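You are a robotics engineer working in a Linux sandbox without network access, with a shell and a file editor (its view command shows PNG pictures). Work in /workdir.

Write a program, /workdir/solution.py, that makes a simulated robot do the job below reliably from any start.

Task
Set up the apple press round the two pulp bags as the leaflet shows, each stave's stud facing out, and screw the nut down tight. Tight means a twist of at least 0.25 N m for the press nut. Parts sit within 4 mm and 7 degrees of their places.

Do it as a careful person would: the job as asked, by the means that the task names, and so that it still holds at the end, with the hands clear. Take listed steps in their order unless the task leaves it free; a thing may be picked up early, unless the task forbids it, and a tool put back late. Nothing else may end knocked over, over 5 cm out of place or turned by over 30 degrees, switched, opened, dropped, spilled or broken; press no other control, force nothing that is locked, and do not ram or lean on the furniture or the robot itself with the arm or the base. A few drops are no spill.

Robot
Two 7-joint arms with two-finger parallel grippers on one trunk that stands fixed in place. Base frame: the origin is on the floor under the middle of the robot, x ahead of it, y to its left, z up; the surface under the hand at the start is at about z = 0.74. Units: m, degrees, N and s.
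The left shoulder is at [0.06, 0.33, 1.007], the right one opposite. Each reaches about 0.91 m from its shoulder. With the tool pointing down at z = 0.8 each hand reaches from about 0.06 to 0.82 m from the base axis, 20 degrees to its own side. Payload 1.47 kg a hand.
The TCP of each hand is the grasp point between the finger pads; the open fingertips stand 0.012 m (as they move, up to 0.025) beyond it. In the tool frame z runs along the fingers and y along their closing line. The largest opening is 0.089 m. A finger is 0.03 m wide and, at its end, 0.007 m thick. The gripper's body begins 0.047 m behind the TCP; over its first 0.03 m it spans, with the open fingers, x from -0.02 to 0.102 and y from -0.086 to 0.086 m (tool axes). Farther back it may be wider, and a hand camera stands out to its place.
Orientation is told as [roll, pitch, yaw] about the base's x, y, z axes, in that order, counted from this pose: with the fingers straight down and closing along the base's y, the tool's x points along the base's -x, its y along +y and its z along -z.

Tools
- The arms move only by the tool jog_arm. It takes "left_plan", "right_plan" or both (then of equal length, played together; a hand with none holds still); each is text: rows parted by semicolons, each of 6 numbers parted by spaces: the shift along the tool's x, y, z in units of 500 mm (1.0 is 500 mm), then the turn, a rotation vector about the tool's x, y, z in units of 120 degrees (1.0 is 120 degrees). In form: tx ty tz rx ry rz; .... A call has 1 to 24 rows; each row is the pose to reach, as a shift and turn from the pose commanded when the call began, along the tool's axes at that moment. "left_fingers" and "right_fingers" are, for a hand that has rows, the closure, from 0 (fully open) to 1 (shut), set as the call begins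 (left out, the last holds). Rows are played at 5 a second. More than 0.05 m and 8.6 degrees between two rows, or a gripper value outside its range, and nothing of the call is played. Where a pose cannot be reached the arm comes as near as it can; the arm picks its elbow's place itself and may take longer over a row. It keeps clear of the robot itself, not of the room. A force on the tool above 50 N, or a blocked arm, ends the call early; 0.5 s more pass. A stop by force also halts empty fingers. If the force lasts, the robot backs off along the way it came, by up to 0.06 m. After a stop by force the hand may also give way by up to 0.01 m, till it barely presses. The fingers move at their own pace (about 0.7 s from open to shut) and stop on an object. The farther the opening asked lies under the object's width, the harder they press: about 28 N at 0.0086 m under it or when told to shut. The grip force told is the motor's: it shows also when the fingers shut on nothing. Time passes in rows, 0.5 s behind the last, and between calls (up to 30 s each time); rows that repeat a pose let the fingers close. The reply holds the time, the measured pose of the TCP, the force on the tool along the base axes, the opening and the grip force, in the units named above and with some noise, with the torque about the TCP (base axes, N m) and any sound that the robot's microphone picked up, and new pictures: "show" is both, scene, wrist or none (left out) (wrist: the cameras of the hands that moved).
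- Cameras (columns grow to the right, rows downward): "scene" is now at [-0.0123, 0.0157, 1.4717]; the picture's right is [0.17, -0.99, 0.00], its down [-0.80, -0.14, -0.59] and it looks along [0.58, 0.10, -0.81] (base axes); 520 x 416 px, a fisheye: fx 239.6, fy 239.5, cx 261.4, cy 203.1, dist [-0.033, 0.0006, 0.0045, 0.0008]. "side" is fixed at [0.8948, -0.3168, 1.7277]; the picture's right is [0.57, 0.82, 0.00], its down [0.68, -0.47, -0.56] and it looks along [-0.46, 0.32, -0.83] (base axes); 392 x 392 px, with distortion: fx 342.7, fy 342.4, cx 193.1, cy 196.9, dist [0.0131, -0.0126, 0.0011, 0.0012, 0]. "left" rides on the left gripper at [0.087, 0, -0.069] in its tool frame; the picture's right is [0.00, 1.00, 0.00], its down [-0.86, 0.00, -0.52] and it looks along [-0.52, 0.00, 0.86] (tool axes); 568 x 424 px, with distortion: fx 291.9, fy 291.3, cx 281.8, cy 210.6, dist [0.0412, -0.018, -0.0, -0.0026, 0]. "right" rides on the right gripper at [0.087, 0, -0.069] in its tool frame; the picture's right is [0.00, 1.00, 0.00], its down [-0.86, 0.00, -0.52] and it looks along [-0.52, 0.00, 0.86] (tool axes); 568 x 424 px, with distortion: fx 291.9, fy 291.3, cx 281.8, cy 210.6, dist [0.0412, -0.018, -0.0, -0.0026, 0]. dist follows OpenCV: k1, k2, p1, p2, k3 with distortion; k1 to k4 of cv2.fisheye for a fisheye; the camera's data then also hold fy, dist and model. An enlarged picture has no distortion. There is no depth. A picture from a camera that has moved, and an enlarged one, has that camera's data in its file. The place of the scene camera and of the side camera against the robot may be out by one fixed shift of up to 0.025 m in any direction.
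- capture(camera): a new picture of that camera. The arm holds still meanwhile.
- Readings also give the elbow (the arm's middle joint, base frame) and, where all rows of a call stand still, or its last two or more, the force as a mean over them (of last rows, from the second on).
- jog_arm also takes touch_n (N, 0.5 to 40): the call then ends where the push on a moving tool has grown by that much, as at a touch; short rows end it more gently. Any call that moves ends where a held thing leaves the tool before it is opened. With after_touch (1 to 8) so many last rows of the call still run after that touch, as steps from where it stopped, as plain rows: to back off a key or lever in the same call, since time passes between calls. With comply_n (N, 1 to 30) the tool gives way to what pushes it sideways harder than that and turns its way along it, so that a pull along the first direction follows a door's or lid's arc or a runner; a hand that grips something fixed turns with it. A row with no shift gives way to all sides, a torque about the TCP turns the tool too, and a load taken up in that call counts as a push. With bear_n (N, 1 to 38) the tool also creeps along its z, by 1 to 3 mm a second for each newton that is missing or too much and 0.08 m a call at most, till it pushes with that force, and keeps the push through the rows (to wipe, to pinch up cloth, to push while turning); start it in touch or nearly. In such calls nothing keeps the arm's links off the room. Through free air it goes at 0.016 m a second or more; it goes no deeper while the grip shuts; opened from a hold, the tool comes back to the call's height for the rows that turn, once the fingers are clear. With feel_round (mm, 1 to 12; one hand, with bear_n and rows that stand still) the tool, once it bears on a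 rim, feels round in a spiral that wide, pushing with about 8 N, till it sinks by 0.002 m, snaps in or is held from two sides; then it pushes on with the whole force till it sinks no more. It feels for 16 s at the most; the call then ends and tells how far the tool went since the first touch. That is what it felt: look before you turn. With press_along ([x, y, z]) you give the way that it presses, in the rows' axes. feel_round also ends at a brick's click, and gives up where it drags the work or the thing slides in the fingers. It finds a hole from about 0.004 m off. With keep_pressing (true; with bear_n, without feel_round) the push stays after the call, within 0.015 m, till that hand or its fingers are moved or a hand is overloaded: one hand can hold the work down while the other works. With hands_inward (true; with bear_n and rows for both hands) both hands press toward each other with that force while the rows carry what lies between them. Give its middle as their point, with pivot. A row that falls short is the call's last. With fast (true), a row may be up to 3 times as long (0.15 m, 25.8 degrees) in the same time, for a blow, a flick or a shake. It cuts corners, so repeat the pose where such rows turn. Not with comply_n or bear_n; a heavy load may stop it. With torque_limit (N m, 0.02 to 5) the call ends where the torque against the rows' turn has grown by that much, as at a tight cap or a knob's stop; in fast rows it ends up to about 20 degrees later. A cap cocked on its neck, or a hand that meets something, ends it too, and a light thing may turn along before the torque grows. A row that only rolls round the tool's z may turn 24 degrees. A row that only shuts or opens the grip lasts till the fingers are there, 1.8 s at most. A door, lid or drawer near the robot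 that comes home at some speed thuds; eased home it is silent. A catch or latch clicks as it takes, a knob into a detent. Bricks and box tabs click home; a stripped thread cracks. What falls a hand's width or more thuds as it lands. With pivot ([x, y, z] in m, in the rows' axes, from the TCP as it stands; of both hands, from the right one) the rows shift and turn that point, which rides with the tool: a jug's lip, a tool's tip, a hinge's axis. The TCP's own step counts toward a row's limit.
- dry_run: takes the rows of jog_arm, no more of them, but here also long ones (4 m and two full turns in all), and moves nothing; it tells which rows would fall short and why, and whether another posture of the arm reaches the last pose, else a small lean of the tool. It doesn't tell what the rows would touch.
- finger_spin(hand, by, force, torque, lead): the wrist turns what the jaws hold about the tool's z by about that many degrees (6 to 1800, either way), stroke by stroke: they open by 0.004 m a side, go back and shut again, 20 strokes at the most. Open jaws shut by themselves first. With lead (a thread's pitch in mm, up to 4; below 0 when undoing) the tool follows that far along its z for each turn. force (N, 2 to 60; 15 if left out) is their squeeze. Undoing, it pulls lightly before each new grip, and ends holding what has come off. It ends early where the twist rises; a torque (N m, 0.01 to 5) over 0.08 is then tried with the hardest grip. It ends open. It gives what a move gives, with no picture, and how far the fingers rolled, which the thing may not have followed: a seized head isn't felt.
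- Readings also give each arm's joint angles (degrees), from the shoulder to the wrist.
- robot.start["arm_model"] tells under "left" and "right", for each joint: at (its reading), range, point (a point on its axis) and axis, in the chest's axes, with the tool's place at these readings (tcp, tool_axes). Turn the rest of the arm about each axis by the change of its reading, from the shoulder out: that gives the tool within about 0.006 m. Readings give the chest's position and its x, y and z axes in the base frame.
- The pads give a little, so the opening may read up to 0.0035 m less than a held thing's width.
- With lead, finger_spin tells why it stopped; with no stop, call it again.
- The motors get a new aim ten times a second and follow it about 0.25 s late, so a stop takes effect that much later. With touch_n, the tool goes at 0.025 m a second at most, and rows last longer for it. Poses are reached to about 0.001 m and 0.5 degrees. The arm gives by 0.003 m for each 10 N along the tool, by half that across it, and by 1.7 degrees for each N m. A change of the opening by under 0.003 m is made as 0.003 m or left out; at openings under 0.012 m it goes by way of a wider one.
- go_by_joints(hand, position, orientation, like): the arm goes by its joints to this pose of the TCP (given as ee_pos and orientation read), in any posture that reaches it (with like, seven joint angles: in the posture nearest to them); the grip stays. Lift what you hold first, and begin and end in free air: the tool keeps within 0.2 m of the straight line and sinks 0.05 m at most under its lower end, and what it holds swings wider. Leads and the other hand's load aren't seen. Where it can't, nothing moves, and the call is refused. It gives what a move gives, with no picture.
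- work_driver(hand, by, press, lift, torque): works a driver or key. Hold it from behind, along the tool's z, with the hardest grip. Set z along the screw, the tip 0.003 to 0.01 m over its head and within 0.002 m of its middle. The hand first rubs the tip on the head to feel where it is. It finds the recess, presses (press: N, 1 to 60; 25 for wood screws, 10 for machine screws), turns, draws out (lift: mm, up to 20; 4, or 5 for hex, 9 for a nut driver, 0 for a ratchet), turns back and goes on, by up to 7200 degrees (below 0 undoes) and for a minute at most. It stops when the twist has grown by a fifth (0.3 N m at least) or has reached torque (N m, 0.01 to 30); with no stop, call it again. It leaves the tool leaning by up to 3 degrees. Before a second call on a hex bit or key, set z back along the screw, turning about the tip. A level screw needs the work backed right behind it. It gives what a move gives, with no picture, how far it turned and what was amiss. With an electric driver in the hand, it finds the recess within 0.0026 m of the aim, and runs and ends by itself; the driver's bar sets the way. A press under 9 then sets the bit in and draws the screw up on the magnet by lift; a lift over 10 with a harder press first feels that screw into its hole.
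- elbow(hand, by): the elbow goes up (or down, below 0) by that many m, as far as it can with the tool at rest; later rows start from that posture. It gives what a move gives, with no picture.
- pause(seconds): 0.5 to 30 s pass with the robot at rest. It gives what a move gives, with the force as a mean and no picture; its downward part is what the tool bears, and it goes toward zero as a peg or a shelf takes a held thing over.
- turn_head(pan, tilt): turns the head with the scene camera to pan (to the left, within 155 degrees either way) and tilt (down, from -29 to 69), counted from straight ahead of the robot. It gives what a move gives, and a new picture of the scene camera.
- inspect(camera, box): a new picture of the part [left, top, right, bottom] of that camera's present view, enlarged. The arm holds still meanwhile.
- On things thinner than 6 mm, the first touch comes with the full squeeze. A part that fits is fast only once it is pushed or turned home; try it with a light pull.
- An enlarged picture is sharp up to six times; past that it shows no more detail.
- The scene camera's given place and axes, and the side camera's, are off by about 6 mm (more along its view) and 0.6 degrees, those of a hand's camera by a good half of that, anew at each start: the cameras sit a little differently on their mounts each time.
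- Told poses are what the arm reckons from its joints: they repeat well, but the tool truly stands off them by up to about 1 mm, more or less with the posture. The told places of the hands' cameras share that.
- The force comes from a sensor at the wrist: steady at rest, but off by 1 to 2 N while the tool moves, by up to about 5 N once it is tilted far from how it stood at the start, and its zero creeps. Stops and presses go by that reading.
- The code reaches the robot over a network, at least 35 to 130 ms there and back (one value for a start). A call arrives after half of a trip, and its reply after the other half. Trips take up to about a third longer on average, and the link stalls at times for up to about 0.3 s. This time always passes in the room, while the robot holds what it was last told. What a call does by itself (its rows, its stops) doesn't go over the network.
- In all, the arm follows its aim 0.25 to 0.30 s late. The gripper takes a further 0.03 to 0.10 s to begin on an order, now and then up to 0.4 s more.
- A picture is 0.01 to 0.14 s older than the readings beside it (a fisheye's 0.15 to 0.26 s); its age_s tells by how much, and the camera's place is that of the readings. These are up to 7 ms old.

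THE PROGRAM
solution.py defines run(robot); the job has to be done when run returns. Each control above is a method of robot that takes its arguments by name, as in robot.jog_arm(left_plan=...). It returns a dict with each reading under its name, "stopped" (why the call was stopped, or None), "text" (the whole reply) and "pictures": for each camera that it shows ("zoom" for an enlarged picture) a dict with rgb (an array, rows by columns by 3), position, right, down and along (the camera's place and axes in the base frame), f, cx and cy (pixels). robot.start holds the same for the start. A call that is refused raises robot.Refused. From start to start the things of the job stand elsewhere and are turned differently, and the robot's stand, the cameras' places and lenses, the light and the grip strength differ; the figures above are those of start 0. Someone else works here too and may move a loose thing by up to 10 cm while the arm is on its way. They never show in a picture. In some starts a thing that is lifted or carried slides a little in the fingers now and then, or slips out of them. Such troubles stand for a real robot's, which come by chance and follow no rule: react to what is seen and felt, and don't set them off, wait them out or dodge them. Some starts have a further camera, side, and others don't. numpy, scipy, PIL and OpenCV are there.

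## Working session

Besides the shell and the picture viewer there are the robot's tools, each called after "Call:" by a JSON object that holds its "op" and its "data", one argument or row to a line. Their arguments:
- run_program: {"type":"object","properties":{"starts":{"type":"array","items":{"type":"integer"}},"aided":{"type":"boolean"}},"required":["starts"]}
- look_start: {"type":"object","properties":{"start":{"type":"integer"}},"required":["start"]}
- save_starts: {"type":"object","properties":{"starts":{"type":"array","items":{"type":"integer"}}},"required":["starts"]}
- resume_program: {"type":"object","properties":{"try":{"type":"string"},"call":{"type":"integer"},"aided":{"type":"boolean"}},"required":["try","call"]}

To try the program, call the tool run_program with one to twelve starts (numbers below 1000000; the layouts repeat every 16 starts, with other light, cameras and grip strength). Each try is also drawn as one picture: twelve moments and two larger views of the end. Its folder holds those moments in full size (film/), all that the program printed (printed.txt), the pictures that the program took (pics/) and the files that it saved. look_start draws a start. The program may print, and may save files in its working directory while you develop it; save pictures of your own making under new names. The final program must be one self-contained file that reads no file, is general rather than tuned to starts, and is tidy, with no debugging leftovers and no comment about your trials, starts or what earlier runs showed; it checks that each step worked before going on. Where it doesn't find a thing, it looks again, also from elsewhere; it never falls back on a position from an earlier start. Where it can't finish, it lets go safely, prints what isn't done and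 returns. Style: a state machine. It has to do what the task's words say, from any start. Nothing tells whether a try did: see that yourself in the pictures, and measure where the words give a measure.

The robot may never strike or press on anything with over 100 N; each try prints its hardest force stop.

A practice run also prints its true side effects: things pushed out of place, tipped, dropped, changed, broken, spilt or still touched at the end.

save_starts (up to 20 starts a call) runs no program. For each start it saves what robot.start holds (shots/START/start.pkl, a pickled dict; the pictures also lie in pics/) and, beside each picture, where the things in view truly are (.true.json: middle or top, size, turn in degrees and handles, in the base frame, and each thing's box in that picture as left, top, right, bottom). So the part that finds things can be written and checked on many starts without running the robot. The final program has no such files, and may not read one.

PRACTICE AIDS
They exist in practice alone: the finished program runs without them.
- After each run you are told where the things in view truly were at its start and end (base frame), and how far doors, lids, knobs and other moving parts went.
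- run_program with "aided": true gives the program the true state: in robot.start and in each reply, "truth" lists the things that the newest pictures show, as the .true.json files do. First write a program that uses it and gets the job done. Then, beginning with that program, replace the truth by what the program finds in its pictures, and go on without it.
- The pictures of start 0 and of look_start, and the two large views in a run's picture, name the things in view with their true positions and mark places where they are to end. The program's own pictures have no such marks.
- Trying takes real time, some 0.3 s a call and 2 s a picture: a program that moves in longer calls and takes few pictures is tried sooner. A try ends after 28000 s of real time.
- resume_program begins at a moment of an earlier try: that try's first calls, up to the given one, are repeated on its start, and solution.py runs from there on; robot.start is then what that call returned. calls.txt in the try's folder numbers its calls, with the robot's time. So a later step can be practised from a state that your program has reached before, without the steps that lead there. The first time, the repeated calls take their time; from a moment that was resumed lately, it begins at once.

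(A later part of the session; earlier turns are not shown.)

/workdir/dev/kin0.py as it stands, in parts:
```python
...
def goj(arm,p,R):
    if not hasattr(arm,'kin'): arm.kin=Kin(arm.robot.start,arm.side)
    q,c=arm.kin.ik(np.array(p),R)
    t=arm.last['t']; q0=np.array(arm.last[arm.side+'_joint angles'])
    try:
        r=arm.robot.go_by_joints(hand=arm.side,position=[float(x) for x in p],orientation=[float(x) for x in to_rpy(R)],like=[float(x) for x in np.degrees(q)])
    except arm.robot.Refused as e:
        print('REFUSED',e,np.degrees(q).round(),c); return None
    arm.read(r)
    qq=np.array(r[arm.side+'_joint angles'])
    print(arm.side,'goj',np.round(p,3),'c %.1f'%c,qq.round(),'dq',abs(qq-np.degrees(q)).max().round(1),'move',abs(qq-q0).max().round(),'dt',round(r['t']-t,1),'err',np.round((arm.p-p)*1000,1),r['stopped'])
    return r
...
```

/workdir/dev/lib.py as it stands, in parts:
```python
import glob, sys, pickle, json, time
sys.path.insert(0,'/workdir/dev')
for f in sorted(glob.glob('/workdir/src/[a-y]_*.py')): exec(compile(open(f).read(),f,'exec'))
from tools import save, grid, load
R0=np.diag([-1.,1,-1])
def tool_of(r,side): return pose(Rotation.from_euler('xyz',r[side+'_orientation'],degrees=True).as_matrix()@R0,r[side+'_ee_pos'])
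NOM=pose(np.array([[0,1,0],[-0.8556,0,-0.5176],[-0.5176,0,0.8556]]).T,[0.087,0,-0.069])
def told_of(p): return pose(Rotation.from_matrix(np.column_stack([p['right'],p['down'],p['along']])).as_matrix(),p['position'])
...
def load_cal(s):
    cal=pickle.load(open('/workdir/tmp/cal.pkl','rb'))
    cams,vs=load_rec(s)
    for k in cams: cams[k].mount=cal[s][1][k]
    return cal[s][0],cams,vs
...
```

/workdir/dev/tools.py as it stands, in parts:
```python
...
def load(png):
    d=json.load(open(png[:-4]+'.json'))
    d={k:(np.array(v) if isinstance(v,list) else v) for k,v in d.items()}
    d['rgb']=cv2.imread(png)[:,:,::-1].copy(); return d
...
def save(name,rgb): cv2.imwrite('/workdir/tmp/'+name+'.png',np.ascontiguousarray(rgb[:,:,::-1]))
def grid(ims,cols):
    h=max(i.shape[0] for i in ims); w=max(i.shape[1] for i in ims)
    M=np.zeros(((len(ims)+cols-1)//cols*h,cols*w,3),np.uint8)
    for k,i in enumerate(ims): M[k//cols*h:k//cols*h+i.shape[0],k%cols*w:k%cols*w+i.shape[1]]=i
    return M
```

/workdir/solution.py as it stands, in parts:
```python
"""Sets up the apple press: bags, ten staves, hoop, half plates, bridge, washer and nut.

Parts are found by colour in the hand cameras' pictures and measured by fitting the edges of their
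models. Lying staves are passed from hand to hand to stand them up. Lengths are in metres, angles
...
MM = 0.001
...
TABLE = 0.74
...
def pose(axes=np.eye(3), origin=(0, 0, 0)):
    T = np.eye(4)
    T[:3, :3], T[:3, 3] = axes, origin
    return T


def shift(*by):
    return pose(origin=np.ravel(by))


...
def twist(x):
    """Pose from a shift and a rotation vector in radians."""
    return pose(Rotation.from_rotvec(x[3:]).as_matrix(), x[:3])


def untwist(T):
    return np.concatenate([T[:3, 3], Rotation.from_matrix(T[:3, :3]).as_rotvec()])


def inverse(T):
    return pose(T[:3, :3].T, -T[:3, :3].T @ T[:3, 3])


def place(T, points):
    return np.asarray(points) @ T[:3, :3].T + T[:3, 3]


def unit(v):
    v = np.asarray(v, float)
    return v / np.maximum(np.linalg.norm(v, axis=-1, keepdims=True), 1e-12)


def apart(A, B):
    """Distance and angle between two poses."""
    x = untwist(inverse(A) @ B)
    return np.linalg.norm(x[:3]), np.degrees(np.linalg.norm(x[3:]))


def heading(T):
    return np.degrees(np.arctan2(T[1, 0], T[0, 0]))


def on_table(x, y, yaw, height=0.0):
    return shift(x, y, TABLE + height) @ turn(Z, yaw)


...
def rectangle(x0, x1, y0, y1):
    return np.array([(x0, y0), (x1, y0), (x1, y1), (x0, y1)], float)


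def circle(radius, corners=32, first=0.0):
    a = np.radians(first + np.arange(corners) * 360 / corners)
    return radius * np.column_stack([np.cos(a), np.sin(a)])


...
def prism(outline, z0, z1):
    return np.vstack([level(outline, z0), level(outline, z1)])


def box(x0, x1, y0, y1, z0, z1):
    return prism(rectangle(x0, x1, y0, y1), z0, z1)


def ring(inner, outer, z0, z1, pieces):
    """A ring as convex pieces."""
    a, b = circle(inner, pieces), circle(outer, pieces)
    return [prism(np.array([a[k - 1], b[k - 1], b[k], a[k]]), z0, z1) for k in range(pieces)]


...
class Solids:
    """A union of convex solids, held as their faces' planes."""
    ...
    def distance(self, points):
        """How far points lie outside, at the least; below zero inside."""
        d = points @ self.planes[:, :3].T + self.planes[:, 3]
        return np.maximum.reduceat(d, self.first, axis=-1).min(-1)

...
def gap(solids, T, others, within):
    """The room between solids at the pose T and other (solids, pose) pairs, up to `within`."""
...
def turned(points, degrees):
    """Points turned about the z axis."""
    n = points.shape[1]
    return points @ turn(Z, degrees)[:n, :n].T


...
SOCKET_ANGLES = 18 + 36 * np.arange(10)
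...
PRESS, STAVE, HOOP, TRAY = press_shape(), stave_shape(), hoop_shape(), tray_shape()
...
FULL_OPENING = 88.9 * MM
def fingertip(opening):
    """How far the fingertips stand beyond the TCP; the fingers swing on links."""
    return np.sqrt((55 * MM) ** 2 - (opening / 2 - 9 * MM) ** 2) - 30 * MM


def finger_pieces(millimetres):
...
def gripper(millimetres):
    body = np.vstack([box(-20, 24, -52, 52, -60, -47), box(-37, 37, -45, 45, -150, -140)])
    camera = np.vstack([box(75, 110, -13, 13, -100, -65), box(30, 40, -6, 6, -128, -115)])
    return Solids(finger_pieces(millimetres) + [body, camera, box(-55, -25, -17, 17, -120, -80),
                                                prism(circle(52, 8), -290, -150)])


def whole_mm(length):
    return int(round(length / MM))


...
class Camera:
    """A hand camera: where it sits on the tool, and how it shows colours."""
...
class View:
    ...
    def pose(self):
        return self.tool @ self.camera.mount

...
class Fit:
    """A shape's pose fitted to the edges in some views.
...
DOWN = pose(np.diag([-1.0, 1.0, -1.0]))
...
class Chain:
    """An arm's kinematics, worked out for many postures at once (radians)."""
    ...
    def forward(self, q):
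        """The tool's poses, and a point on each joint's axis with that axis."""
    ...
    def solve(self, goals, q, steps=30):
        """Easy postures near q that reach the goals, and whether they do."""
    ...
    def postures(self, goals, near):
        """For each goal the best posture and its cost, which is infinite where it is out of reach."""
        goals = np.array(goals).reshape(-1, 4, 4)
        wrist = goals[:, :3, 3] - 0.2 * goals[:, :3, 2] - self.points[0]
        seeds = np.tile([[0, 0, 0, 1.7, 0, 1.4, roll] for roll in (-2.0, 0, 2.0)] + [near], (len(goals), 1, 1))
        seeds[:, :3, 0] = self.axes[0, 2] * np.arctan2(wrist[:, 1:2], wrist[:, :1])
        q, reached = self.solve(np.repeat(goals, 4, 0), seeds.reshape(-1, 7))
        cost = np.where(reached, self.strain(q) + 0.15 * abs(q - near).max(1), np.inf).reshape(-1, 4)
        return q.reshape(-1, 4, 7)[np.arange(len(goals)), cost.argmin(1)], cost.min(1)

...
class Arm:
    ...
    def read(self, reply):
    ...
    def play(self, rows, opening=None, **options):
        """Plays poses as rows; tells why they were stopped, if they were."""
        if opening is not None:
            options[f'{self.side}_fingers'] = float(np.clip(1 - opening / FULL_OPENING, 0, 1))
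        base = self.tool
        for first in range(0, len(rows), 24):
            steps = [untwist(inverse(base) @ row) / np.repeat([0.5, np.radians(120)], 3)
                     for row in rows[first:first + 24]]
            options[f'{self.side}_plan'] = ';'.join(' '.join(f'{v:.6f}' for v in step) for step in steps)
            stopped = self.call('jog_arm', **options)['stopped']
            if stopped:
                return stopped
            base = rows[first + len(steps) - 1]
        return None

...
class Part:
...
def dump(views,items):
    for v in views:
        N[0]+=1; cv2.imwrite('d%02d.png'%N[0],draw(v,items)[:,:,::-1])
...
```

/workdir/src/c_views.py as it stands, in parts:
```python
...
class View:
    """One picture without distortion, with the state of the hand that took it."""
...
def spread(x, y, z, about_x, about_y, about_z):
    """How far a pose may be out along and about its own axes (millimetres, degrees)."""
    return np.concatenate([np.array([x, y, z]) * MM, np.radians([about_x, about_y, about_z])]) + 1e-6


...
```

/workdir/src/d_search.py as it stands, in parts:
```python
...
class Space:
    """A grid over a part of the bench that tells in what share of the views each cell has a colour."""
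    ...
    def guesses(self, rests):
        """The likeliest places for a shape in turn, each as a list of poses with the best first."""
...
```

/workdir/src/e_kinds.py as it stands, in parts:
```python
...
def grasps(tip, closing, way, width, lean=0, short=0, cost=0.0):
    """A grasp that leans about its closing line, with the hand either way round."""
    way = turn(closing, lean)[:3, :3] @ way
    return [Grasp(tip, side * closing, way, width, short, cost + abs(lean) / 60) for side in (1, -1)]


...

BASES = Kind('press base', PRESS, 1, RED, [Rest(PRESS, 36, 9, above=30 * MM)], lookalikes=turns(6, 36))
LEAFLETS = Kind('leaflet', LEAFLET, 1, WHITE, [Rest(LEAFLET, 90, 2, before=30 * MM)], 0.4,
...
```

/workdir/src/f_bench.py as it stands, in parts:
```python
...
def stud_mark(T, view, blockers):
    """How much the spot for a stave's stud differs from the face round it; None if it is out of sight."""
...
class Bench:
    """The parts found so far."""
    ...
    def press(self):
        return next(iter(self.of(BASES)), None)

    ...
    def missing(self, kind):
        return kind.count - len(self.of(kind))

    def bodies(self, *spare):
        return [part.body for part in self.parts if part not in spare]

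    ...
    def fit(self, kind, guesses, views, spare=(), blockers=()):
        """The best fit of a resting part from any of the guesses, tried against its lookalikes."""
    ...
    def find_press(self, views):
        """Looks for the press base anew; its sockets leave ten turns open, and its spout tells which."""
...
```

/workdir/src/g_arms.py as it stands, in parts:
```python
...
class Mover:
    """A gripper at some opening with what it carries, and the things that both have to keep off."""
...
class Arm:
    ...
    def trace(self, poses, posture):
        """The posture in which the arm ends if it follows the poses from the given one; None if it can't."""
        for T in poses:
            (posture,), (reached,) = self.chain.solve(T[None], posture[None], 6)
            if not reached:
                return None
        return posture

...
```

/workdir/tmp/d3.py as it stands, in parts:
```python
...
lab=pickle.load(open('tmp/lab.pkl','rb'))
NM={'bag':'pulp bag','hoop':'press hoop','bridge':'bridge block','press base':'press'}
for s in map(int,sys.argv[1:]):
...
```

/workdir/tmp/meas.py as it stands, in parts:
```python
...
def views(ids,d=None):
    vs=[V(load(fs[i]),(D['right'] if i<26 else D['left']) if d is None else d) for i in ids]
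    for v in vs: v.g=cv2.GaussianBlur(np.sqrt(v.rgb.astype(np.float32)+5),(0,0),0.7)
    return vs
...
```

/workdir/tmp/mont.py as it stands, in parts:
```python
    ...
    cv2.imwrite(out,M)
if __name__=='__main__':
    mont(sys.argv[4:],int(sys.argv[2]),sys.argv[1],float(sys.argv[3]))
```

```bash
cd /workdir; ls runs/011_start0/pics | head -8; cat runs/011_start0/pics/$(ls runs/011_start0/pics | grep json | sed -n 6p) | head -c 700; echo; du -sh runs; df -h /workdir | tail -1
cat > dev/dev_run.py <<'E'


# ---- development harness (not part of the final program)
import base64, io, pickle, time, traceback, zlib
np.set_printoptions(precision=2, suppress=True, linewidth=220)
RESUME = None
STOP_AFTER = None
LOG = []


class Tap:
    def __init__(self, robot, n=0):
        self.robot, self.n, self.t, self.replies = robot, n, robot.start['t'], {}
        self.start, self.Refused = robot.start, robot.Refused

    def __getattr__(self, name):
        def call(**kw):
            try:
                r = getattr(self.robot, name)(**kw)
            except self.Refused as e:
                note('   REFUSED', name, e); self.replies.setdefault(('refused', self.n), []).append((name, str(e))); raise
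            self.n += 1; self.t = r.get('t', self.t)
            self.replies[self.n] = (name, kw, {k: v for k, v in r.items() if k != 'pictures'}, list(r.get('pictures') or {}))
            if r.get('stopped'): note('   stop', self.n, r['stopped'][:150])
            if 'sound' in r.get('text', '') or 'heard' in r.get('text', ''): note('   SOUND', self.n, [l for l in r['text'].splitlines() if 'sound' in l or 'heard' in l])
            return r
        return call


def note(*a):
    line = ' '.join(str(round(float(x), 3)) if isinstance(x, (float, np.floating)) else str(x) for x in a)
    LOG.append(line)
    with open('log.txt', 'a') as f: f.write(line + '\n')


def mm(T):
    x = untwist(T); return np.r_[x[:3] * 1000, np.degrees(x[3:])].round(1)


def _statics():
    out = {}
    for k in KINDS:
        out[id(k)] = ('kind', k.name); out[id(k.shape)] = ('shape', k.name)
        for i, g in enumerate(k.grasps): out[id(g)] = ('grasp', k.name, i)
    return out


def freeze(job):
    st = _statics()
    class P(pickle.Pickler):
        def persistent_id(self, o):
            if o is job.arms[0].robot: return ('robot',)
            if isinstance(o, type) and globals().get(o.__name__) is o: return ('class', o.__name__)
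            return st.get(id(o))
    f = io.BytesIO(); P(f).dump(job); return zlib.compress(f.getvalue())


def thaw(data, robot):
    kinds = {k.name: k for k in KINDS}
    class U(pickle.Unpickler):
        def persistent_load(self, p):
            if p[0] == 'robot': return robot
            if p[0] == 'class': return globals()[p[1]]
            k = kinds[p[1]]
            return k if p[0] == 'kind' else k.shape if p[0] == 'shape' else k.grasps[min(p[2], len(k.grasps) - 1)]
    return U(io.BytesIO(zlib.decompress(data))).load()


def tell_plan(p):
    if p is None: return ''
    s = f'{type(p).__name__} {p.arm.side[0]} {p.part.kind.name} at {(p.part.middle*1000).round().astype(int)} tip {(place(inverse(p.part.pose), p.tool[:3,3])*1000).round().astype(int) if type(p).__name__ in ("Pick","Drag") else (p.tool[:3,3]*1000).round().astype(int)} z {p.tool[:3,2]}'
    for k in ('opening', 'seat', 'by'):
        if hasattr(p, k): s += f' {k} {np.round(getattr(p, k), 3) if getattr(p, k) is not None else None}'
    if hasattr(p, 'way'): s += f' way {len(p.way)}'
    return s


SNAPS, FITS = [], []


def _wrap_state(name):
    inner = getattr(Job, name)
    def state(self):
        tap = self.arms[0].robot
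        SNAPS.append((tap.n, name, freeze(self)))
        note(f'[{tap.n} t={tap.t:.0f} cpu={time.process_time():.0f}]', name.upper(), tell_plan(self.plan) if name in ('look', 'find_stud', 'hand_over', 'seat') else '')
        if STOP_AFTER and STOP_AFTER(self, name): return State.DONE
        try:
            return inner(self)
        except Setback as e:
            note('   SETBACK', e); raise
    setattr(Job, name, state)


for _s in State:
    if _s is not State.DONE: _wrap_state(_s.name.lower())


def _wrap(owner, name, tell):
    inner = owner[name] if isinstance(owner, dict) else getattr(owner, name)
    def f(*a, **k):
        first = len(FITS); before = tell(*a) if tell else None
        try:
            r = inner(*a, **k)
        except Setback:
            r = 'setback'; raise
        finally:
            best = max(FITS[first:], key=lambda f: f.merit, default=None)
            if before: before(locals().get('r'), best)
            del FITS[first:]
        return r
    owner.__setitem__(name, f) if isinstance(owner, dict) else setattr(owner, name, f)


_fit_init = Fit.__init__
def _fit(self, *a, **k):
    _fit_init(self, *a, **k); FITS.append(self)
Fit.__init__ = _fit


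def _moved(label, part):
    T = part.pose
    return lambda r, f: note('  ', label, part.kind.name, r if r is not None else '', *(('q', f.quality, 'c', f.cover, 'n', f.count, mm(inverse(T) @ f.pose)) if f else ()))


def _parts(b):
    def tell(r, f):
        note('   found', ' '.join(f'{k.name[:5]}:{len(b.of(k))}' for k in KINDS), 'MISSING ' + ','.join(k.name for k in KINDS if b.missing(k)) if any(map(b.missing, KINDS)) else '')
    return tell


_wrap(Bench, 'refit', lambda b, p, v: _moved('refit', p) if len(v) == 1 else (lambda r, f, m=_moved('refit', p): r or m(r, f)))
_wrap(Bench, 'refit_press', lambda b, *a: _moved('press', b.press))
_wrap(Bench, 'is_seated', lambda b, p, *a: _moved('seated', p))
_wrap(Bench, 'survey', lambda b, *a: _parts(b))
_wrap(Arm, 'measure_load', lambda a, v: _moved('load', a.held))
_wrap(Arm, 'grip', lambda a, p, w: lambda r, f: note('   grip', a.opening * 1000, a.force, a.other.force))
_wrap(Arm, 'feel', lambda a, g, *k: lambda r, f: note('   feel', r, mm(inverse(g) @ a.tool), a.force, a.moment))
_wrap(Arm, 'ease_in', lambda a, w, o: lambda r, f: note('   ease', mm(inverse(w[-1]) @ a.tool), a.force))
_wrap(globals(), 'calibrate', lambda p, v: lambda r, f: note('   calibrate', r[1], r[0][:3, 3] * 1000, heading(r[0]), *[mm(inverse(c.told) @ c.mount) for c in dict.fromkeys(w.camera for w in v)]))
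_wrap(globals(), 'find_stud', lambda s, v, b: (lambda r, f, T=s.pose: note('   stud', s.stud_seen, 'flip', round(apart(T, s.pose)[1]), [m and round(float(m), 2) for m in (stud_mark(s.pose @ t, v[0], b) for t in STAVE_TWINS)])) if len(v) == 1 else None)


def run(robot):
    if RESUME:
        n, name, data = pickle.loads(base64.b85decode(RESUME))
        tap = Tap(robot, n); job = thaw(data, tap); state = State[name.upper()]
    else:
        tap = Tap(robot); job = Job(tap); state = State.FIND_PRESS
    try:
        job.run(state)
    except Exception:
        note(traceback.format_exc()); print(traceback.format_exc()[-1200:])
    finally:
        note('END', tap.n, tap.t, time.process_time())
        SNAPS.append((tap.n, 'finish', freeze(job)))
        pickle.dump(dict(snaps=SNAPS, replies=tap.replies), open('trace.pkl', 'wb'))
    return job
E
cat > dev/build.py <<'E'
"""build.py [final] [exp.py] [resume=RUN:CALL[:state]]: joins src parts into solution.py"""
import sys,glob,pickle,base64
parts=sorted(glob.glob('/workdir/src/[a-y]_*.py'))
parts+=['/workdir/src/z_run.py'] if 'final' in sys.argv else ['/workdir/dev/dev_run.py']+[a for a in sys.argv[1:] if a.endswith('.py')]
s=''.join(open(f).read() for f in parts)
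for a in sys.argv[1:]:
    if a.startswith('resume='):
        run,n,*name=a[7:].split(':')
        snaps=pickle.load(open(glob.glob(f'/workdir/runs/{run}*/trace.pkl')[0],'rb'))['snaps']
        snap=[x for x in snaps if x[0]==int(n)]
        snap=([x for x in snap if name and x[1]==name[0]] or snap)[0]
        snap=(snap[0],name[0] if name else snap[1],snap[2]); print('resume at',snap[:2])
        s=s.replace('RESUME = None','RESUME = %r'%base64.b85encode(pickle.dumps(snap)))
compile(s,'solution.py','exec')
open('/workdir/solution.py','w').write(s); print(len(s.splitlines()),'lines')
E
cat > dev/mock.py <<'E'
"""mock.py START [opts]: runs the program against a crude stand-in for the robot, built from my own models"""
import sys,os; sys.path.insert(0,'/workdir/dev')
from lib import *
exec(compile(open('/workdir/dev/dev_run.py').read(),'/workdir/dev/dev_run.py','exec'))
KN={k.name:k for k in KINDS}; NM={'pulp bag':'bag','press hoop':'hoop','bridge block':'bridge','press':'press base'}
def world(s):
    lab=pickle.load(open('/workdir/tmp/lab.pkl','rb'))[s]; det=pickle.load(open(f'/workdir/tmp/det{s}.pkl','rb'))
    ps=[Part(KN[NM.get(n,n)],T) for n,T in lab]+[Part(KN[n],T) for n,T in det if n in('rack','tray','washer','nut')]
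    P=ps[0].pose
    L=pickle.load(open('/workdir/tmp/leaf.pkl','rb'))[s]
    if s in (17,22,27,31,24): L=on_table(P[0,3]+(.2 if s!=31 else .17),P[1,3],3)
    ps.append(Part(LEAFLETS,L))
    if not any(p.kind is WASHERS for p in ps): ps.append(Part(WASHERS,on_table(P[0,3]-.215,P[1,3]-.075,0)))
    return ps
def decal(o,z): return prism(o,z-1,z+.05)
COL={'press base':(150,45,40),'nut':(150,45,40),'leaflet':(225,225,220),'washer':(220,220,222),'tray':(215,215,210),'rack':(240,215,150),'bag':(238,208,135),'bridge':(240,218,160),'hoop':(55,55,58),'stave':(205,150,88),'half plate':(190,135,75)}
def planes_of(pieces): return [(p*MM,np.unique(ConvexHull(p*MM).equations.round(6)+0.,axis=0)) for p in pieces]
DRAW={k.name:[(a,b,COL[k.name]) for a,b in planes_of([p/MM for p in k.shape.pieces])] for k in KINDS}
DRAW['stave'][1]=(*DRAW['stave'][1][:2],(190,165,40)); DRAW['press base'][0]=(*DRAW['press base'][0][:2],(200,200,205))
for n,ps,c in (('press base',[decal(turned(rectangle(56.7,67.4,-15.3,15.3),a),52) for a in SOCKET_ANGLES],(70,20,18)),('press base',[box(-48,48,-6,6,36,44)],(175,60,50)),
    ('rack',[decal(rectangle(-5.5,5.5,y-19,y+19),28) for y in range(-96,97,48)],(110,90,55)),('bridge',[decal(circle(8,16),24)],(80,65,40)),('washer',[decal(circle(7.6,16),10)],(70,65,60)),('nut',[decal(circle(7.4,16),20.5)],(50,20,20))):
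    DRAW[n]+=[(a,b,c) for a,b in planes_of(ps)]
LIGHT=unit([.3,.45,1])
def render(things,C,f,c,size=(568,424)):
    u,v=np.meshgrid((np.arange(size[0])-c[0])/f,(np.arange(size[1])-c[1])/f); D=np.dstack([u,v,np.ones_like(u)]).astype(np.float32)
    dz=D@C[2,:3].astype(np.float32); Zb=np.where(dz<-1e-3,(TABLE-C[2,3])/np.minimum(dz,-1e-3),9).astype(np.float32)
    im=np.empty(D.shape,np.float32); im[:]=(140,114,92)
    for pieces,T in things:
        A=inverse(C)@T; shade=(T[:3,:3].T@LIGHT)
        for pts,pl,col in pieces:
            q=place(A,pts)
            if q[:,2].max()<.01: continue
            if q[:,2].min()<.01: x0,y0,x1,y1=0,0,*size
            else:
                p=q[:,:2]/q[:,2:]*f+c; x0,y0=np.maximum(p.min(0).astype(int),0); x1,y1=np.minimum(p.max(0).astype(int)+2,size)
            if x1<=x0 or y1<=y0: continue
            n=(pl[:,:3]@A[:3,:3].T); d=(pl[:,3]-n@A[:3,3]).astype(np.float32); n=n.astype(np.float32)
            R=D[y0:y1,x0:x1]; en=np.zeros(R.shape[:2],np.float32); lv=en+9; k=np.zeros(R.shape[:2],np.int16)
            for i in range(len(n)):
                r=R[...,0]*n[i,0]+R[...,1]*n[i,1]+n[i,2]
                with np.errstate(all='ignore'): t=-d[i]/r
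                if d[i]>0:
                    t=np.where(r<0,t,99); m=t>en; en=np.where(m,t,en); k[m]=i
                else: lv=np.minimum(lv,np.where(r>0,t,99))
            hit=(en<lv)&(en<Zb[y0:y1,x0:x1]+1e-5)&(en>0)
            Zb[y0:y1,x0:x1][hit]=en[hit]; im[y0:y1,x0:x1][hit]=(.68+.34*pl[:,:3]@shade)[k[hit],None]*np.array(col)
    return np.clip(cv2.GaussianBlur(im,(0,0),.6),0,255).astype(np.uint8)
@functools.cache
def hand_draw(w): return [(a,b,(25,25,25)) for a,b in planes_of(finger_pieces(w))]
FLOOR=Solids([prism(circle(102,24),29,36),*ring(99,102.3,36,54,24)]); FLOOR_NUT=Solids([prism(circle(7,12),30,203)])
class Mock:
    class Refused(Exception): pass
    def __init__(s,n,opts):
        s.start=pickle.load(open(f'/workdir/shots/{n%16}/start.pkl','rb')); s.parts=world(n); s.t=0; s.opts=opts; s.rng=np.random.default_rng(int(opts.get('seed',0)))
        s.ch={k:Chain(s.start,k) for k in('left','right')}; s.q={k:np.radians(s.start[k+'_joint angles']) for k in s.ch}
        s.T={k:tool_of(s.start,k) for k in s.ch}; s.w={k:FULL_OPENING for k in s.ch}; s.hold={k:None for k in s.ch}
        s.mount={k:Camera(s.start['pictures'][k],s.T[k]).mount for k in s.ch}; s.hits=0
    def reply(s,stopped=None,pics=None):
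        r=dict(t=s.t,stopped=stopped,text='',pictures=pics or {})
        for k in s.ch:
            r.update({k+'_ee_pos':s.T[k][:3,3].copy(),k+'_orientation':Rotation.from_matrix((s.T[k]@DOWN)[:3,:3]).as_euler('xyz',degrees=True),k+'_joint angles':np.degrees(s.q[k]),k+'_opening':s.w[k],k+'_contact_force':np.zeros(3),k+'_moment':np.zeros(3),k+'_gripper_force':28.*bool(s.hold[k])})
        return r
    def room(s,k,T,spare=None):
        h=s.hold[k]; o='left' if k=='right' else 'right'
        th=[p for p in s.parts if not(h and p is h[0]) and p is not spare]
        r=Mover(s.w[k],[p.body for p in th]+[(gripper(whole_mm(s.w[o])),s.T[o])]).room(T,.002)
        if h:
            P=s.parts[0]; near=np.linalg.norm((T@h[1])[:2,3]-P.pose[:2,3])<.075
            r=min(r,gap(h[0].shape,T@h[1],[((FLOOR_NUT if h[0].kind is NUTS else FLOOR) if p is P and near else p.shape,p.pose) for p in th],min(.002,place(T@h[1],h[0].shape.corners)[:,2].min()-TABLE)))
        return r
    def put(s,k,T):
        s.T[k]=T
        if s.hold[k]: s.hold[k][0].pose=T@s.hold[k][1]
    def fingers(s,k,w):
        if s.hold[k] and w<=s.w[k]: return
        s.hold[k]=None
        if w<s.w[k]:
            g=np.mgrid[-.014:.0141:.002,-s.w[k]/2:s.w[k]/2:.0005,fingertip(s.w[k])-.036:fingertip(s.w[k]):.002].reshape(3,-1).T
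            for p in s.parts:
                if np.linalg.norm(p.middle-s.T[k][:3,3])>.15 or not p.kind.grasps: continue
                y=g[p.shape.distance(place(inverse(p.pose)@s.T[k],g))<0,1]
                if len(y) and np.ptp(y)>w:
                    p.pose=shift(-s.T[k][:3,1]*(y.max()+y.min())/2)@p.pose; w=np.ptp(y)+.0005; s.hold[k]=(p,inverse(s.T[k])@p.pose); break
        s.w[k]=w
    def jog_arm(s,**a):
        k='left' if 'left_plan' in a else 'right'; base=s.T[k]; rows=[np.array(r.split(),float) for r in a[k+'_plan'].split(';')]
        Ts=[base@twist(r*np.repeat([.5,np.radians(120)],3)) for r in rows]
        for A,B in zip([base]+Ts,Ts):
            d,an=apart(A,B); roll=abs(untwist(inverse(A)@B)[3:5]).max()<1e-3
            if d>.05 or an>(24 if roll else 8.6): raise s.Refused('row too long %.3f %.1f'%(d,an))
        if k+'_fingers' in a: s.fingers(k,(1-a[k+'_fingers'])*FULL_OPENING); s.t+=.4
        drag=None
        if 'bear_n' in a and not s.hold[k]: drag=min(s.parts,key=lambda p:gap(gripper(0),base,[p.body],.01))
        s.t+=.5; r0=s.room(k,base,drag)
        for T in Ts:
            s.t+=.2; q,ok=s.ch[k].solve(T[None],s.q[k][None],8)
            if not ok[0]: note('   MOCK fell short'); return s.reply('fell short')
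            r=s.room(k,T,drag)
            if 'touch_n' in a and r<min(r0,0)-.0002:
                for U in line(s.T[k],T,.0004):
                    s.put(k,U)
                    if s.room(k,U)<min(r0,0)-.0002: break
                return s.reply('touch')
            if r<min(r0,0)-.0015: note('   MOCK COLLISION jog',r); s.hits+=1
            if drag: drag.pose=shift(T[:3,3]-s.T[k][:3,3])@drag.pose
            s.q[k]=q[0]; s.put(k,T)
        return s.reply()
    def go_by_joints(s,hand,position,orientation,like):
        k=hand; T=pose(Rotation.from_euler('xyz',orientation,degrees=True).as_matrix(),position)@DOWN
        q,ok=s.ch[k].solve(T[None],np.radians(like)[None],8)
        if not ok[0]: raise s.Refused('out of reach')
        r=min(s.room(k,U) for U in s.ch[k].forward(np.linspace(s.q[k],q[0],25))[0])
        if r<0: note('   MOCK COLLISION swing',r); s.hits+=1
        s.t+=1.3+abs(q[0]-s.q[k]).max()*.6; s.q[k]=q[0]; s.put(k,T); return s.reply()
    def pause(s,seconds): s.t+=seconds; return s.reply()
    def shot(s,k,f,c):
        C=s.T[k]@s.mount[k]; th=[(DRAW[p.kind.name],p.pose) for p in s.parts]+[(hand_draw(whole_mm(s.w[j])),s.T[j]) for j in s.ch]
        pic=dict(rgb=render(th,C,f,c),f=f,cx=c[0],cy=c[1]); s.t+=.15
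        if 'pics' in s.opts: cv2.imwrite('p%04d.jpg'%len(LOG),pic['rgb'][...,::-1])
        return pic
    def capture(s,camera): p=s.start['pictures'][camera]; return s.reply(pics={camera:s.shot(camera,p['f'],np.array([p['cx'],p['cy']]))})
    def inspect(s,camera,box):
        p=s.start['pictures'][camera]; z=568/(box[2]-box[0])
        return s.reply(pics={'zoom':s.shot(camera,p['f']*z,(np.array([p['cx'],p['cy']])+.5-box[:2])*z-.5)})
if __name__=='__main__':
    n=int(sys.argv[1]); opts=dict((a.split('=')+[1])[:2] for a in sys.argv[2:])
    d=f'/workdir/tmp/mock/{n}'; os.system(f'rm -rf {d}; mkdir -p {d}'); os.chdir(d)
    m=Mock(n,opts)
    if 'prof' in opts:
        import cProfile,pstats; pr=cProfile.Profile(); pr.enable()
    job=run(m)
    if 'prof' in opts: pr.disable(); pstats.Stats(pr).sort_stats('cumtime').print_stats(45)
    P=m.parts[0].pose; err=[]
    for p in m.parts:
        if p.kind.seats:
            e=min((apart(P@T,p.pose) for g in p.kind.seats for T in g),key=lambda e:e[0]*1000+e[1]*(p.kind not in(NUTS,WASHERS)))
            if e[0]>.003 or e[1]>5 and p.kind not in(NUTS,WASHERS): err.append((p.kind.name,np.round(e,3)))
    print('MOCK',n,'t %.0f cpu %.0f'%(m.t,time.process_time()),'hits',m.hits,'bad',err,'states',{k:sum(s[1]==k for s in SNAPS) for k in('survey','drag','set_down','hand_over','recover')})
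E
export OMP_NUM_THREADS=1; timeout 550 python3 dev/mock.py 16 pics 2>&1 | tail -30; head -c 7000 tmp/mock/16/log.txt
```

```text
000_left.json
000_left.png
000_right.json
000_right.png
000_scene.json
000_scene.png
000_side.json
000_side.png
{"position": [0.6122, 0.0799, 0.9334], "right": [-0.0142, -0.9999, 0.0033], "down": [-0.7546, 0.0128, 0.6561], "along": [-0.6561, 0.0068, -0.7546], "f": 389.5, "cx": 281.4, "cy": 140.4, "age_s": 0.043}
498M	runs
/dev/vda        252G  2.0G   80G   3% /
FIND_PRESS: the press base is not in sight
FIND_PRESS: the press base is not in sight
FIND_PRESS: the press base is not in sight
FIND_PRESS: the press base is not in sight
SEAT: the bag cannot be made out in the left hand
SEAT: the bag cannot be made out in the left hand
LOOK: the bag is not where it was
SEAT: the left arm has no clear way
SEAT: the bag cannot be made out in the left hand
SEAT: the bag cannot be made out in the left hand
LOOK: the bag is not where it was
Not done: 2 x bag not set, 5 x stave not set, 5 x stave not set, 1 x hoop not set, 2 x half plate not set, 1 x bridge not set, 1 x washer not set, 1 x nut not set, nut not tight.
MOCK 16 t 310 cpu 88 hits 7 bad [('bag', array([ 0.25, 30.03])), ('half plate', array([ 0.48, 26.08])), ('bag', array([ 0.25, 89.96])), ('half plate', array([ 0.27, 86.7 ])), ('stave', array([ 0.41, 95.95])), ('stave', array([  0.2, 138.7])), ('stave', array([ 0.31, 85.46])), ('stave', array([  0.33, 119.  ])), ('stave', array([ 0.15, 86.34])), ('stave', array([  0.31, 149.07])), ('stave', array([ 0.44, 95.79])), ('stave', array([ 0.45, 94.36])), ('stave', array([  0.2 , 119.78])), ('stave', array([  0.38, 114.84])), ('hoop', array([0.28, 4.62])), ('bridge', array([0.27, 5.5 ])), ('washer', array([  0.29, 120.  ])), ('nut', array([  0.34, 120.57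]))] states {'survey': 7, 'drag': 0, 'set_down': 5, 'hand_over': 0, 'recover': 10}
[0 t=0 cpu=1] FIND_PRESS 
   SETBACK the press base is not in sight
[7 t=10 cpu=1] RECOVER 
[8 t=11 cpu=1] FIND_PRESS 
   SETBACK the press base is not in sight
[14 t=18 cpu=2] RECOVER 
[15 t=19 cpu=2] FIND_PRESS 
   SETBACK the press base is not in sight
[21 t=26 cpu=3] RECOVER 
[22 t=27 cpu=3] FIND_PRESS 
   SETBACK the press base is not in sight
[28 t=34 cpu=3] RECOVER 
[29 t=35 cpu=3] FIND_PRESS 
[35 t=42 cpu=4] CALIBRATE 
   found press:1 leafl:1 rack:2 bag:2 tray:1 bridg:1 hoop:1 washe:1 nut:1 half :2 stave:10 
[73 t=88 cpu=31] CHOOSE 
[73 t=88 cpu=32] LOOK Pick l bag at [352 302 785] tip [ 30 -33  78] z [-0.37 -0.01 -0.93] opening 0.05 way 2
   refit bag True q 0.882 c 0.663 n 93 [-0.2 -1.3  0.2  0.  -0.  -0. ]
[76 t=91 cpu=32] PICK 
   ease [-0. -0. -0. -0.  0.  0.] [0. 0. 0.]
   grip 36.0 [0. 0. 0.] [0. 0. 0.]
[79 t=98 cpu=32] CARRY 
[79 t=98 cpu=32] SEAT Placing l bag at [354 302 905] tip [517  80 855] z [-0.37  0.   -0.93] opening 0.048 seat 0
   load bag setback q 0.0 c 0.0 n 0 [0. 0. 0. 0. 0. 0.]
   SETBACK the bag cannot be made out in the left hand
[82 t=103 cpu=33] RECOVER 
[84 t=107 cpu=33] SET_DOWN 
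   stop 87 touch
   feel True [-18.3   0.  -45.3  -0.    0.   -0. ] [0. 0. 0.] [0. 0. 0.]
[89 t=115 cpu=37] SURVEY 
   found press:1 leafl:1 rack:2 bag:2 tray:1 bridg:1 hoop:1 washe:1 nut:1 half :2 stave:10 
[96 t=123 cpu=38] CHOOSE 
[96 t=123 cpu=39] LOOK Pick l bag at [522 452 809] tip [30 33 78] z [ 0.37  0.   -0.93] opening 0.05 way 2
   refit bag True q 0.807 c 0.91 n 53 [-0.1 -0.2  0.7  0.  -0.  -0.1]
[99 t=126 cpu=39] PICK 
   ease [ 0. -0.  0.  0. -0.  0.] [0. 0. 0.]
   grip 36.0 [0. 0. 0.] [0. 0. 0.]
[102 t=132 cpu=39] CARRY 
[102 t=132 cpu=39] SEAT Placing l bag at [523 452 899] tip [451  80 855] z [ 0.37  0.   -0.93] opening 0.048 seat 0
   load bag setback q 0.0 c 0.0 n 0 [0. 0. 0. 0. 0. 0.]
   SETBACK the bag cannot be made out in the left hand
[105 t=138 cpu=39] RECOVER 
[107 t=141 cpu=39] CARRY 
[107 t=141 cpu=39] SET_DOWN 
   stop 111 touch
   feel True [  7.9  -0.  -19.7  -0.    0.    0. ] [0. 0. 0.] [0. 0. 0.]
[113 t=152 cpu=45] SURVEY 
   refit bag False q 0.889 c 0.399 n 240 [-0.2 -0.8 -0.2 -0.   0.  -0.1]
   found press:1 leafl:1 rack:2 bag:1 tray:1 bridg:1 hoop:1 washe:1 nut:1 half :2 stave:10 MISSING bag
[120 t=159 cpu=48] SURVEY 
   refit bag False q 0.886 c 0.398 n 354 [-0.   0.1 -0.1 -0.  -0.  -0. ]
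   found press:1 leafl:1 rack:2 bag:1 tray:1 bridg:1 hoop:1 washe:1 nut:1 half :2 stave:10 MISSING bag
[145 t=184 cpu=58] CHOOSE 
[145 t=184 cpu=58] LOOK Pick l bag at [356 219 785] tip [30 33 78] z [-0.37 -0.02 -0.93] opening 0.05 way 2
   refit bag False q 0.918 c 0.392 n 94 [ 0.1  1.4  0.2 -0.   0.  -0.2]
   SETBACK the bag is not where it was
[149 t=189 cpu=58] RECOVER 
[150 t=190 cpu=58] SURVEY 
   found press:1 leafl:1 rack:2 bag:1 tray:1 bridg:1 hoop:1 washe:1 nut:1 half :2 stave:10 MISSING bag
[157 t=197 cpu=61] CHOOSE 
[157 t=197 cpu=61] LOOK Pick l bag at [356 219 785] tip [30 28 80] z [-0.17 -0.01 -0.98] opening 0.05 way 2
   refit bag True q 0.899 c 0.472 n 74 [ 0.1  1.   0.5 -0.  -0.   0. ]
[160 t=200 cpu=61] PICK 
   ease [ 0.  0. -0. -0.  0.  0.] [0. 0. 0.]
   grip 36.0 [0. 0. 0.] [0. 0. 0.]
[163 t=207 cpu=62] CARRY 
[163 t=207 cpu=62] SET_DOWN 
   stop 166 touch
   feel True [ -3.6   0.  -20.5   0.   -0.   -0. ] [0. 0. 0.] [0. 0. 0.]
[168 t=216 cpu=66] SURVEY 
   found press:1 leafl:1 rack:2 bag:1 tray:1 bridg:1 hoop:1 washe:1 nut:1 half :2 stave:10 MISSING bag
[175 t=224 cpu=69] CHOOSE 
[175 t=224 cpu=70] LOOK Pick l bag at [464 410 780] tip [30 33 78] z [-0.   -0.37 -0.93] opening 0.05 way 2
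   refit bag True q 0.872 c 0.698 n 87 [-0.1  0.8  0.3 -0.1 -0.   0. ]
[178 t=227 cpu=70] PICK 
   ease [ 0. -0.  0.  0.  0.  0.] [0. 0. 0.]
   grip 35.5 [0. 0. 0.] [0. 0. 0.]
[182 t=235 cpu=70] CARRY 
[182 t=235 cpu=70] SEAT Placing l bag at [464 410 901] tip [517  20 855] z [-0.38  0.   -0.93] opening 0.048 seat 1
   SETBACK the left arm has no clear way
[182 t=235 cpu=70] RECOVER 
[183 t=236 cpu=70] CARRY 
[183 t=236 cpu=70] SEAT Placing l bag at [464 410 901] tip [451  80 855] z [ 0.37  0.   -0.93] opening 0.048 seat 0
   load bag setback q 0.0 c 0.0 n 0 [0. 0. 0. 0. 0. 0.]
   SETBACK the bag cannot be made out in the left hand
[186 t=242 cpu=71] RECOVER 
[188 t=246 cpu=71] CARRY 
[188 t=246 cpu=71] SET_DOWN 
   stop 191 touch
   feel True [ -7.8   0.  -19.3   0.    0.    0. ] [0. 0. 0.] [0. 0. 0.]
[193 t=255 cpu=75] SURVEY 
   found press:1 leafl:1 rack:2 bag:1 tray:1 bridg:1 hoop:1 washe:1 nut:1 half :2 stave:10 MISSING bag
[200 t=263 cpu=78] CHOOSE 
[200 t=263 cpu=79] LOOK Pick l bag at [462 412 781] tip [ 30 -33  78] z [ 0.   -0.37 -0.93] opening 0.05 way 2
   refit bag True q 0.909 c 0.469 n 85 [ 0.1 -0.9  0.2  0.1 -0.  -0.1]
[203 t=267 cpu=79] PICK 
   ease [ 0. -0.  0.  0. -0.  0.] [0. 0. 0.]
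   grip 36.0 [0. 0. 0.] [0. 0. 0.]
[207 t=274 cpu=79] CARRY 
[207 t=274 cpu=79] SEAT Placing l bag at [462 413 901] tip [451  20 855] z [ 0.37  0.   -0.93] opening 0.048 seat 1
   load bag setback q 0.0 c 0.0 n 0 [0. 0. 0. 0. 0. 0.]
   SETBACK the bag cannot be made out in the left hand
[211 t=282 cpu=79] RECOVER 
[213 t=286 cpu=80] CARRY 
[213 t=286 cpu=80] SET_DOWN 
   MOCK COLLISION jog -0.014
   MOCK COLLISION jog -0.016
   MOCK COLLISION jog -0.016
   MOCK COLLISION jog -0.016
   MOCK COLLISION jog -0.016
   MOCK COLLISION jog -0.016
   MOCK COLLISION jog -0.016
   stop 217 touch
   feel True [-1.8  0.  -4.6  0.  -0.   0. ] [0. 0. 0.] [0. 0. 0.]
[219 t=297 cpu=85] SURVEY 
   found press:1 leafl:1 rack:2 bag:1 tray:1 bridg:1 hoop:1 washe:1 nut:1 half :2 stave:10 MISSING bag
[226 t=305 cpu=87] CHOOSE 
[226 t=305 cpu=88] LOOK Pick l bag at [625 272 764] tip [ 30 -33  78] z [-0.    0.37 -0.93] opening 0.05 way 2
   refit bag False q 0.337 c 0.328 n 80 [ 0.1 -1.2  0.2  0.1 -0.  -0. ]
   SETBACK the bag is not where it was
[229 t=308 cpu=88] FINISH 
END 230 309.832 88.232
```

```bash
cd /workdir; python3 - <<'E'
import sys; sys.path.insert(0,'dev')
from tools import *
fs=sorted(glob.glob('tmp/mock/16/p*.jpg')); print(len(fs),[f[-9:] for f in fs[:14]])
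save('a',grid([cv2.imread(f)[:,:,::-1] for f in (fs[0],fs[1],fs[4],fs[5],fs[6],fs[7])],3))
E
```

```text
24 ['p0001.jpg', 'p0004.jpg', 'p0007.jpg', 'p0010.jpg', 'p0013.jpg', 'p0014.jpg', 'p0017.jpg', 'p0023.jpg', 'p0030.jpg', 'p0033.jpg', 'p0039.jpg', 'p0047.jpg', 'p0050.jpg', 'p0054.jpg']
```

View /workdir/tmp/a.png

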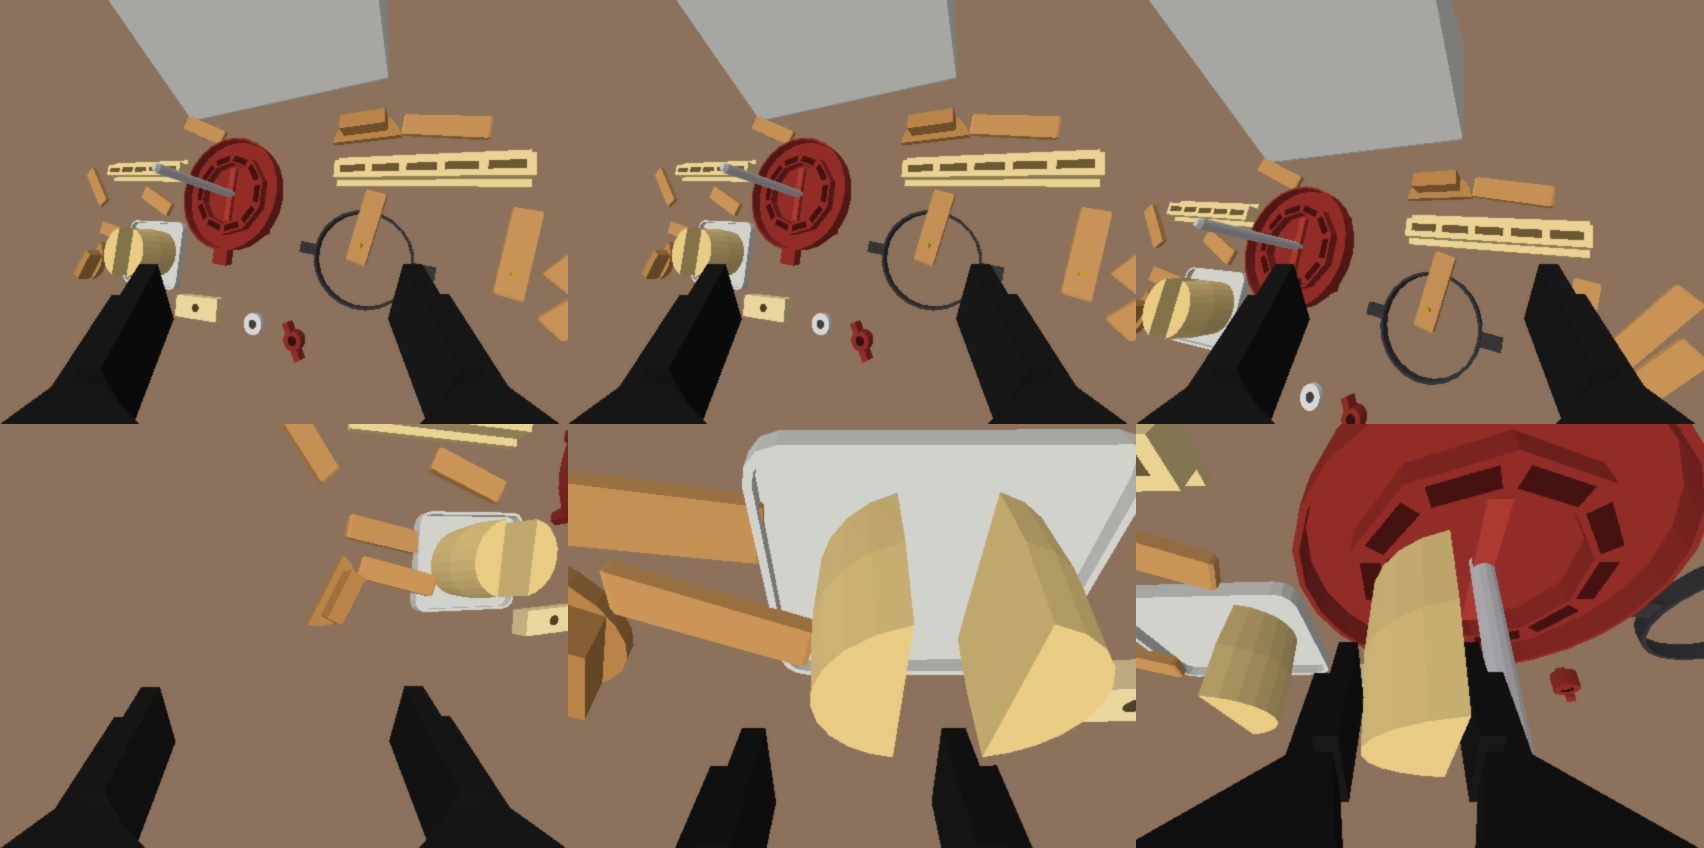

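```bash
cd /workdir; python3 - <<'E'
p='src/g_arms.py'; s=open(p).read()
s=s.replace("blockers = self.bench.bodies(part) + [self.body]","blockers = self.bench.bodies(part) + [self.body] * (view.camera is not self.camera)")
open(p,'w').write(s)
p='src/i_job.py'; s=open(p).read()
s=s.replace("self.bench.refit_press([view], [arm.body])","self.bench.refit_press(view)")
open(p,'w').write(s)
p='src/f_bench.py'; s=open(p).read()
s=s.replace("def refit_press(self, views, blockers):","def refit_press(self, view):").replace("Fit(PRESS, self.press.pose, views, spread(1.5","Fit(PRESS, self.press.pose, [view], spread(1.5").replace("self.bodies(self.press) + blockers)","self.bodies(self.press))")
open(p,'w').write(s)
p='dev/mock.py'; s=open(p).read()
s=s.replace("from lib import *\n","exec(compile(open('/workdir/dev/lib.py').read(),'/workdir/dev/lib.py','exec'))\n")
s=s.replace("(.68+.34*pl[:,:3]@shade)","(.82+.2*pl[:,:3]@shade)").replace("im[:]=(140,114,92)","im[:]=(128,104,84)")
open(p,'w').write(s)
E
ls runs/006_start16/pics | head -20 | tr '\n' ' '; cat > tmp/f1.py <<'E'
import sys; sys.path.insert(0,'/workdir/dev')
from lib import *
for s in range(16,32):
    P,cams,vs=load_cal(s); d=glob.glob(f'runs/00[67]_start{s}')[0]
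    fs=[f for f in sorted(glob.glob(d+'/pics/*.png')) if '000_' not in f][:2]; views=[]
    for f in fs:
        p=load(f); T=told_of(p)@inverse(NOM); c=Camera(p,T); v=View(p,c,T,.0889); c.learn_colours([v]); views.append(v)
    b=Bench()
    gs=Space(views,(0.25,-0.45),(0.85,0.45),RED,()).guesses(BASES.rests)
    fits=[b.fit(BASES,p[:4],views) for p in itertools.islice(gs,3)]
    T=b.find_press(views)
    print(s,views[0].pose[:3,3],['%.2f/%.2f'%(f.quality,f.cover) for f in fits],T is not None and np.round(apart(T,P),3))
E
python3 tmp/f1.py
```

```text
000_left.json 000_left.png 000_right.json 000_right.png 000_scene.json 000_scene.png 000_side.json 000_side.png 004_right.json 004_right.png 006_right.json 006_right.png 008_right.json 008_right.png 011_right.json 011_right.png 013_right.json 013_right.png 015_left.json 015_left.png 16 [ 0.3593 -0.5808  1.1796] ['0.34/0.76', '0.31/0.77', '0.32/0.83'] [ 0.025 43.754]
17 [ 0.3597 -0.5786  1.1789] ['0.88/0.96', '0.50/0.90', '0.33/0.81'] [0.002 0.223]
18 [ 0.3588 -0.5798  1.1796] ['0.35/0.80', '0.28/0.81', '0.32/0.94'] [ 0.038 10.589]
19 [ 0.3595 -0.5805  1.1796] ['0.30/0.80', '0.30/0.81', '0.30/0.76'] [0.018 0.573]
20 [ 0.3595 -0.579   1.1799] ['0.31/0.83', '0.28/0.84', '0.30/0.84'] [ 0.02  52.431]
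21 [ 0.3594 -0.5796  1.1792] ['0.28/0.44', '0.21/0.28', '0.22/0.25'] False
22 [ 0.3598 -0.5792  1.179 ] ['0.17/0.28', '0.21/0.27', '0.31/0.64'] False
23 [ 0.3591 -0.5802  1.1799] ['0.40/0.86', '0.35/0.86', '0.34/0.85'] [0.009 7.221]
24 [ 0.3606 -0.5798  1.1797] ['0.82/0.97', '0.40/0.90', '0.34/0.86'] [0.004 0.548]
25 [ 0.3604 -0.58    1.1793] ['0.40/0.87', '0.31/0.80', '0.32/0.87'] [ 0.01 63.76]
26 [ 0.3597 -0.5796  1.1797] ['0.30/0.47', '0.29/0.64', '0.30/0.66'] False
27 [ 0.359  -0.5793  1.1794] ['0.37/0.91', '0.36/0.86', '0.29/0.80'] [  0.014 133.498]
28 [ 0.3603 -0.5802  1.1793] ['0.41/0.86', '0.27/0.80', '0.25/0.56'] [  0.023 144.132]
29 [ 0.3602 -0.5809  1.1792] ['0.35/0.84', '0.31/0.82', '0.29/0.78'] [  0.021 145.189]
30 [ 0.3587 -0.5809  1.1794] ['0.31/0.81', '0.32/0.84', '0.21/0.58'] [  0.016 154.27 ]
31 [ 0.3587 -0.5807  1.18  ] ['0.32/0.87', '0.35/0.88', '0.31/0.85'] [  0.021 134.595]
```

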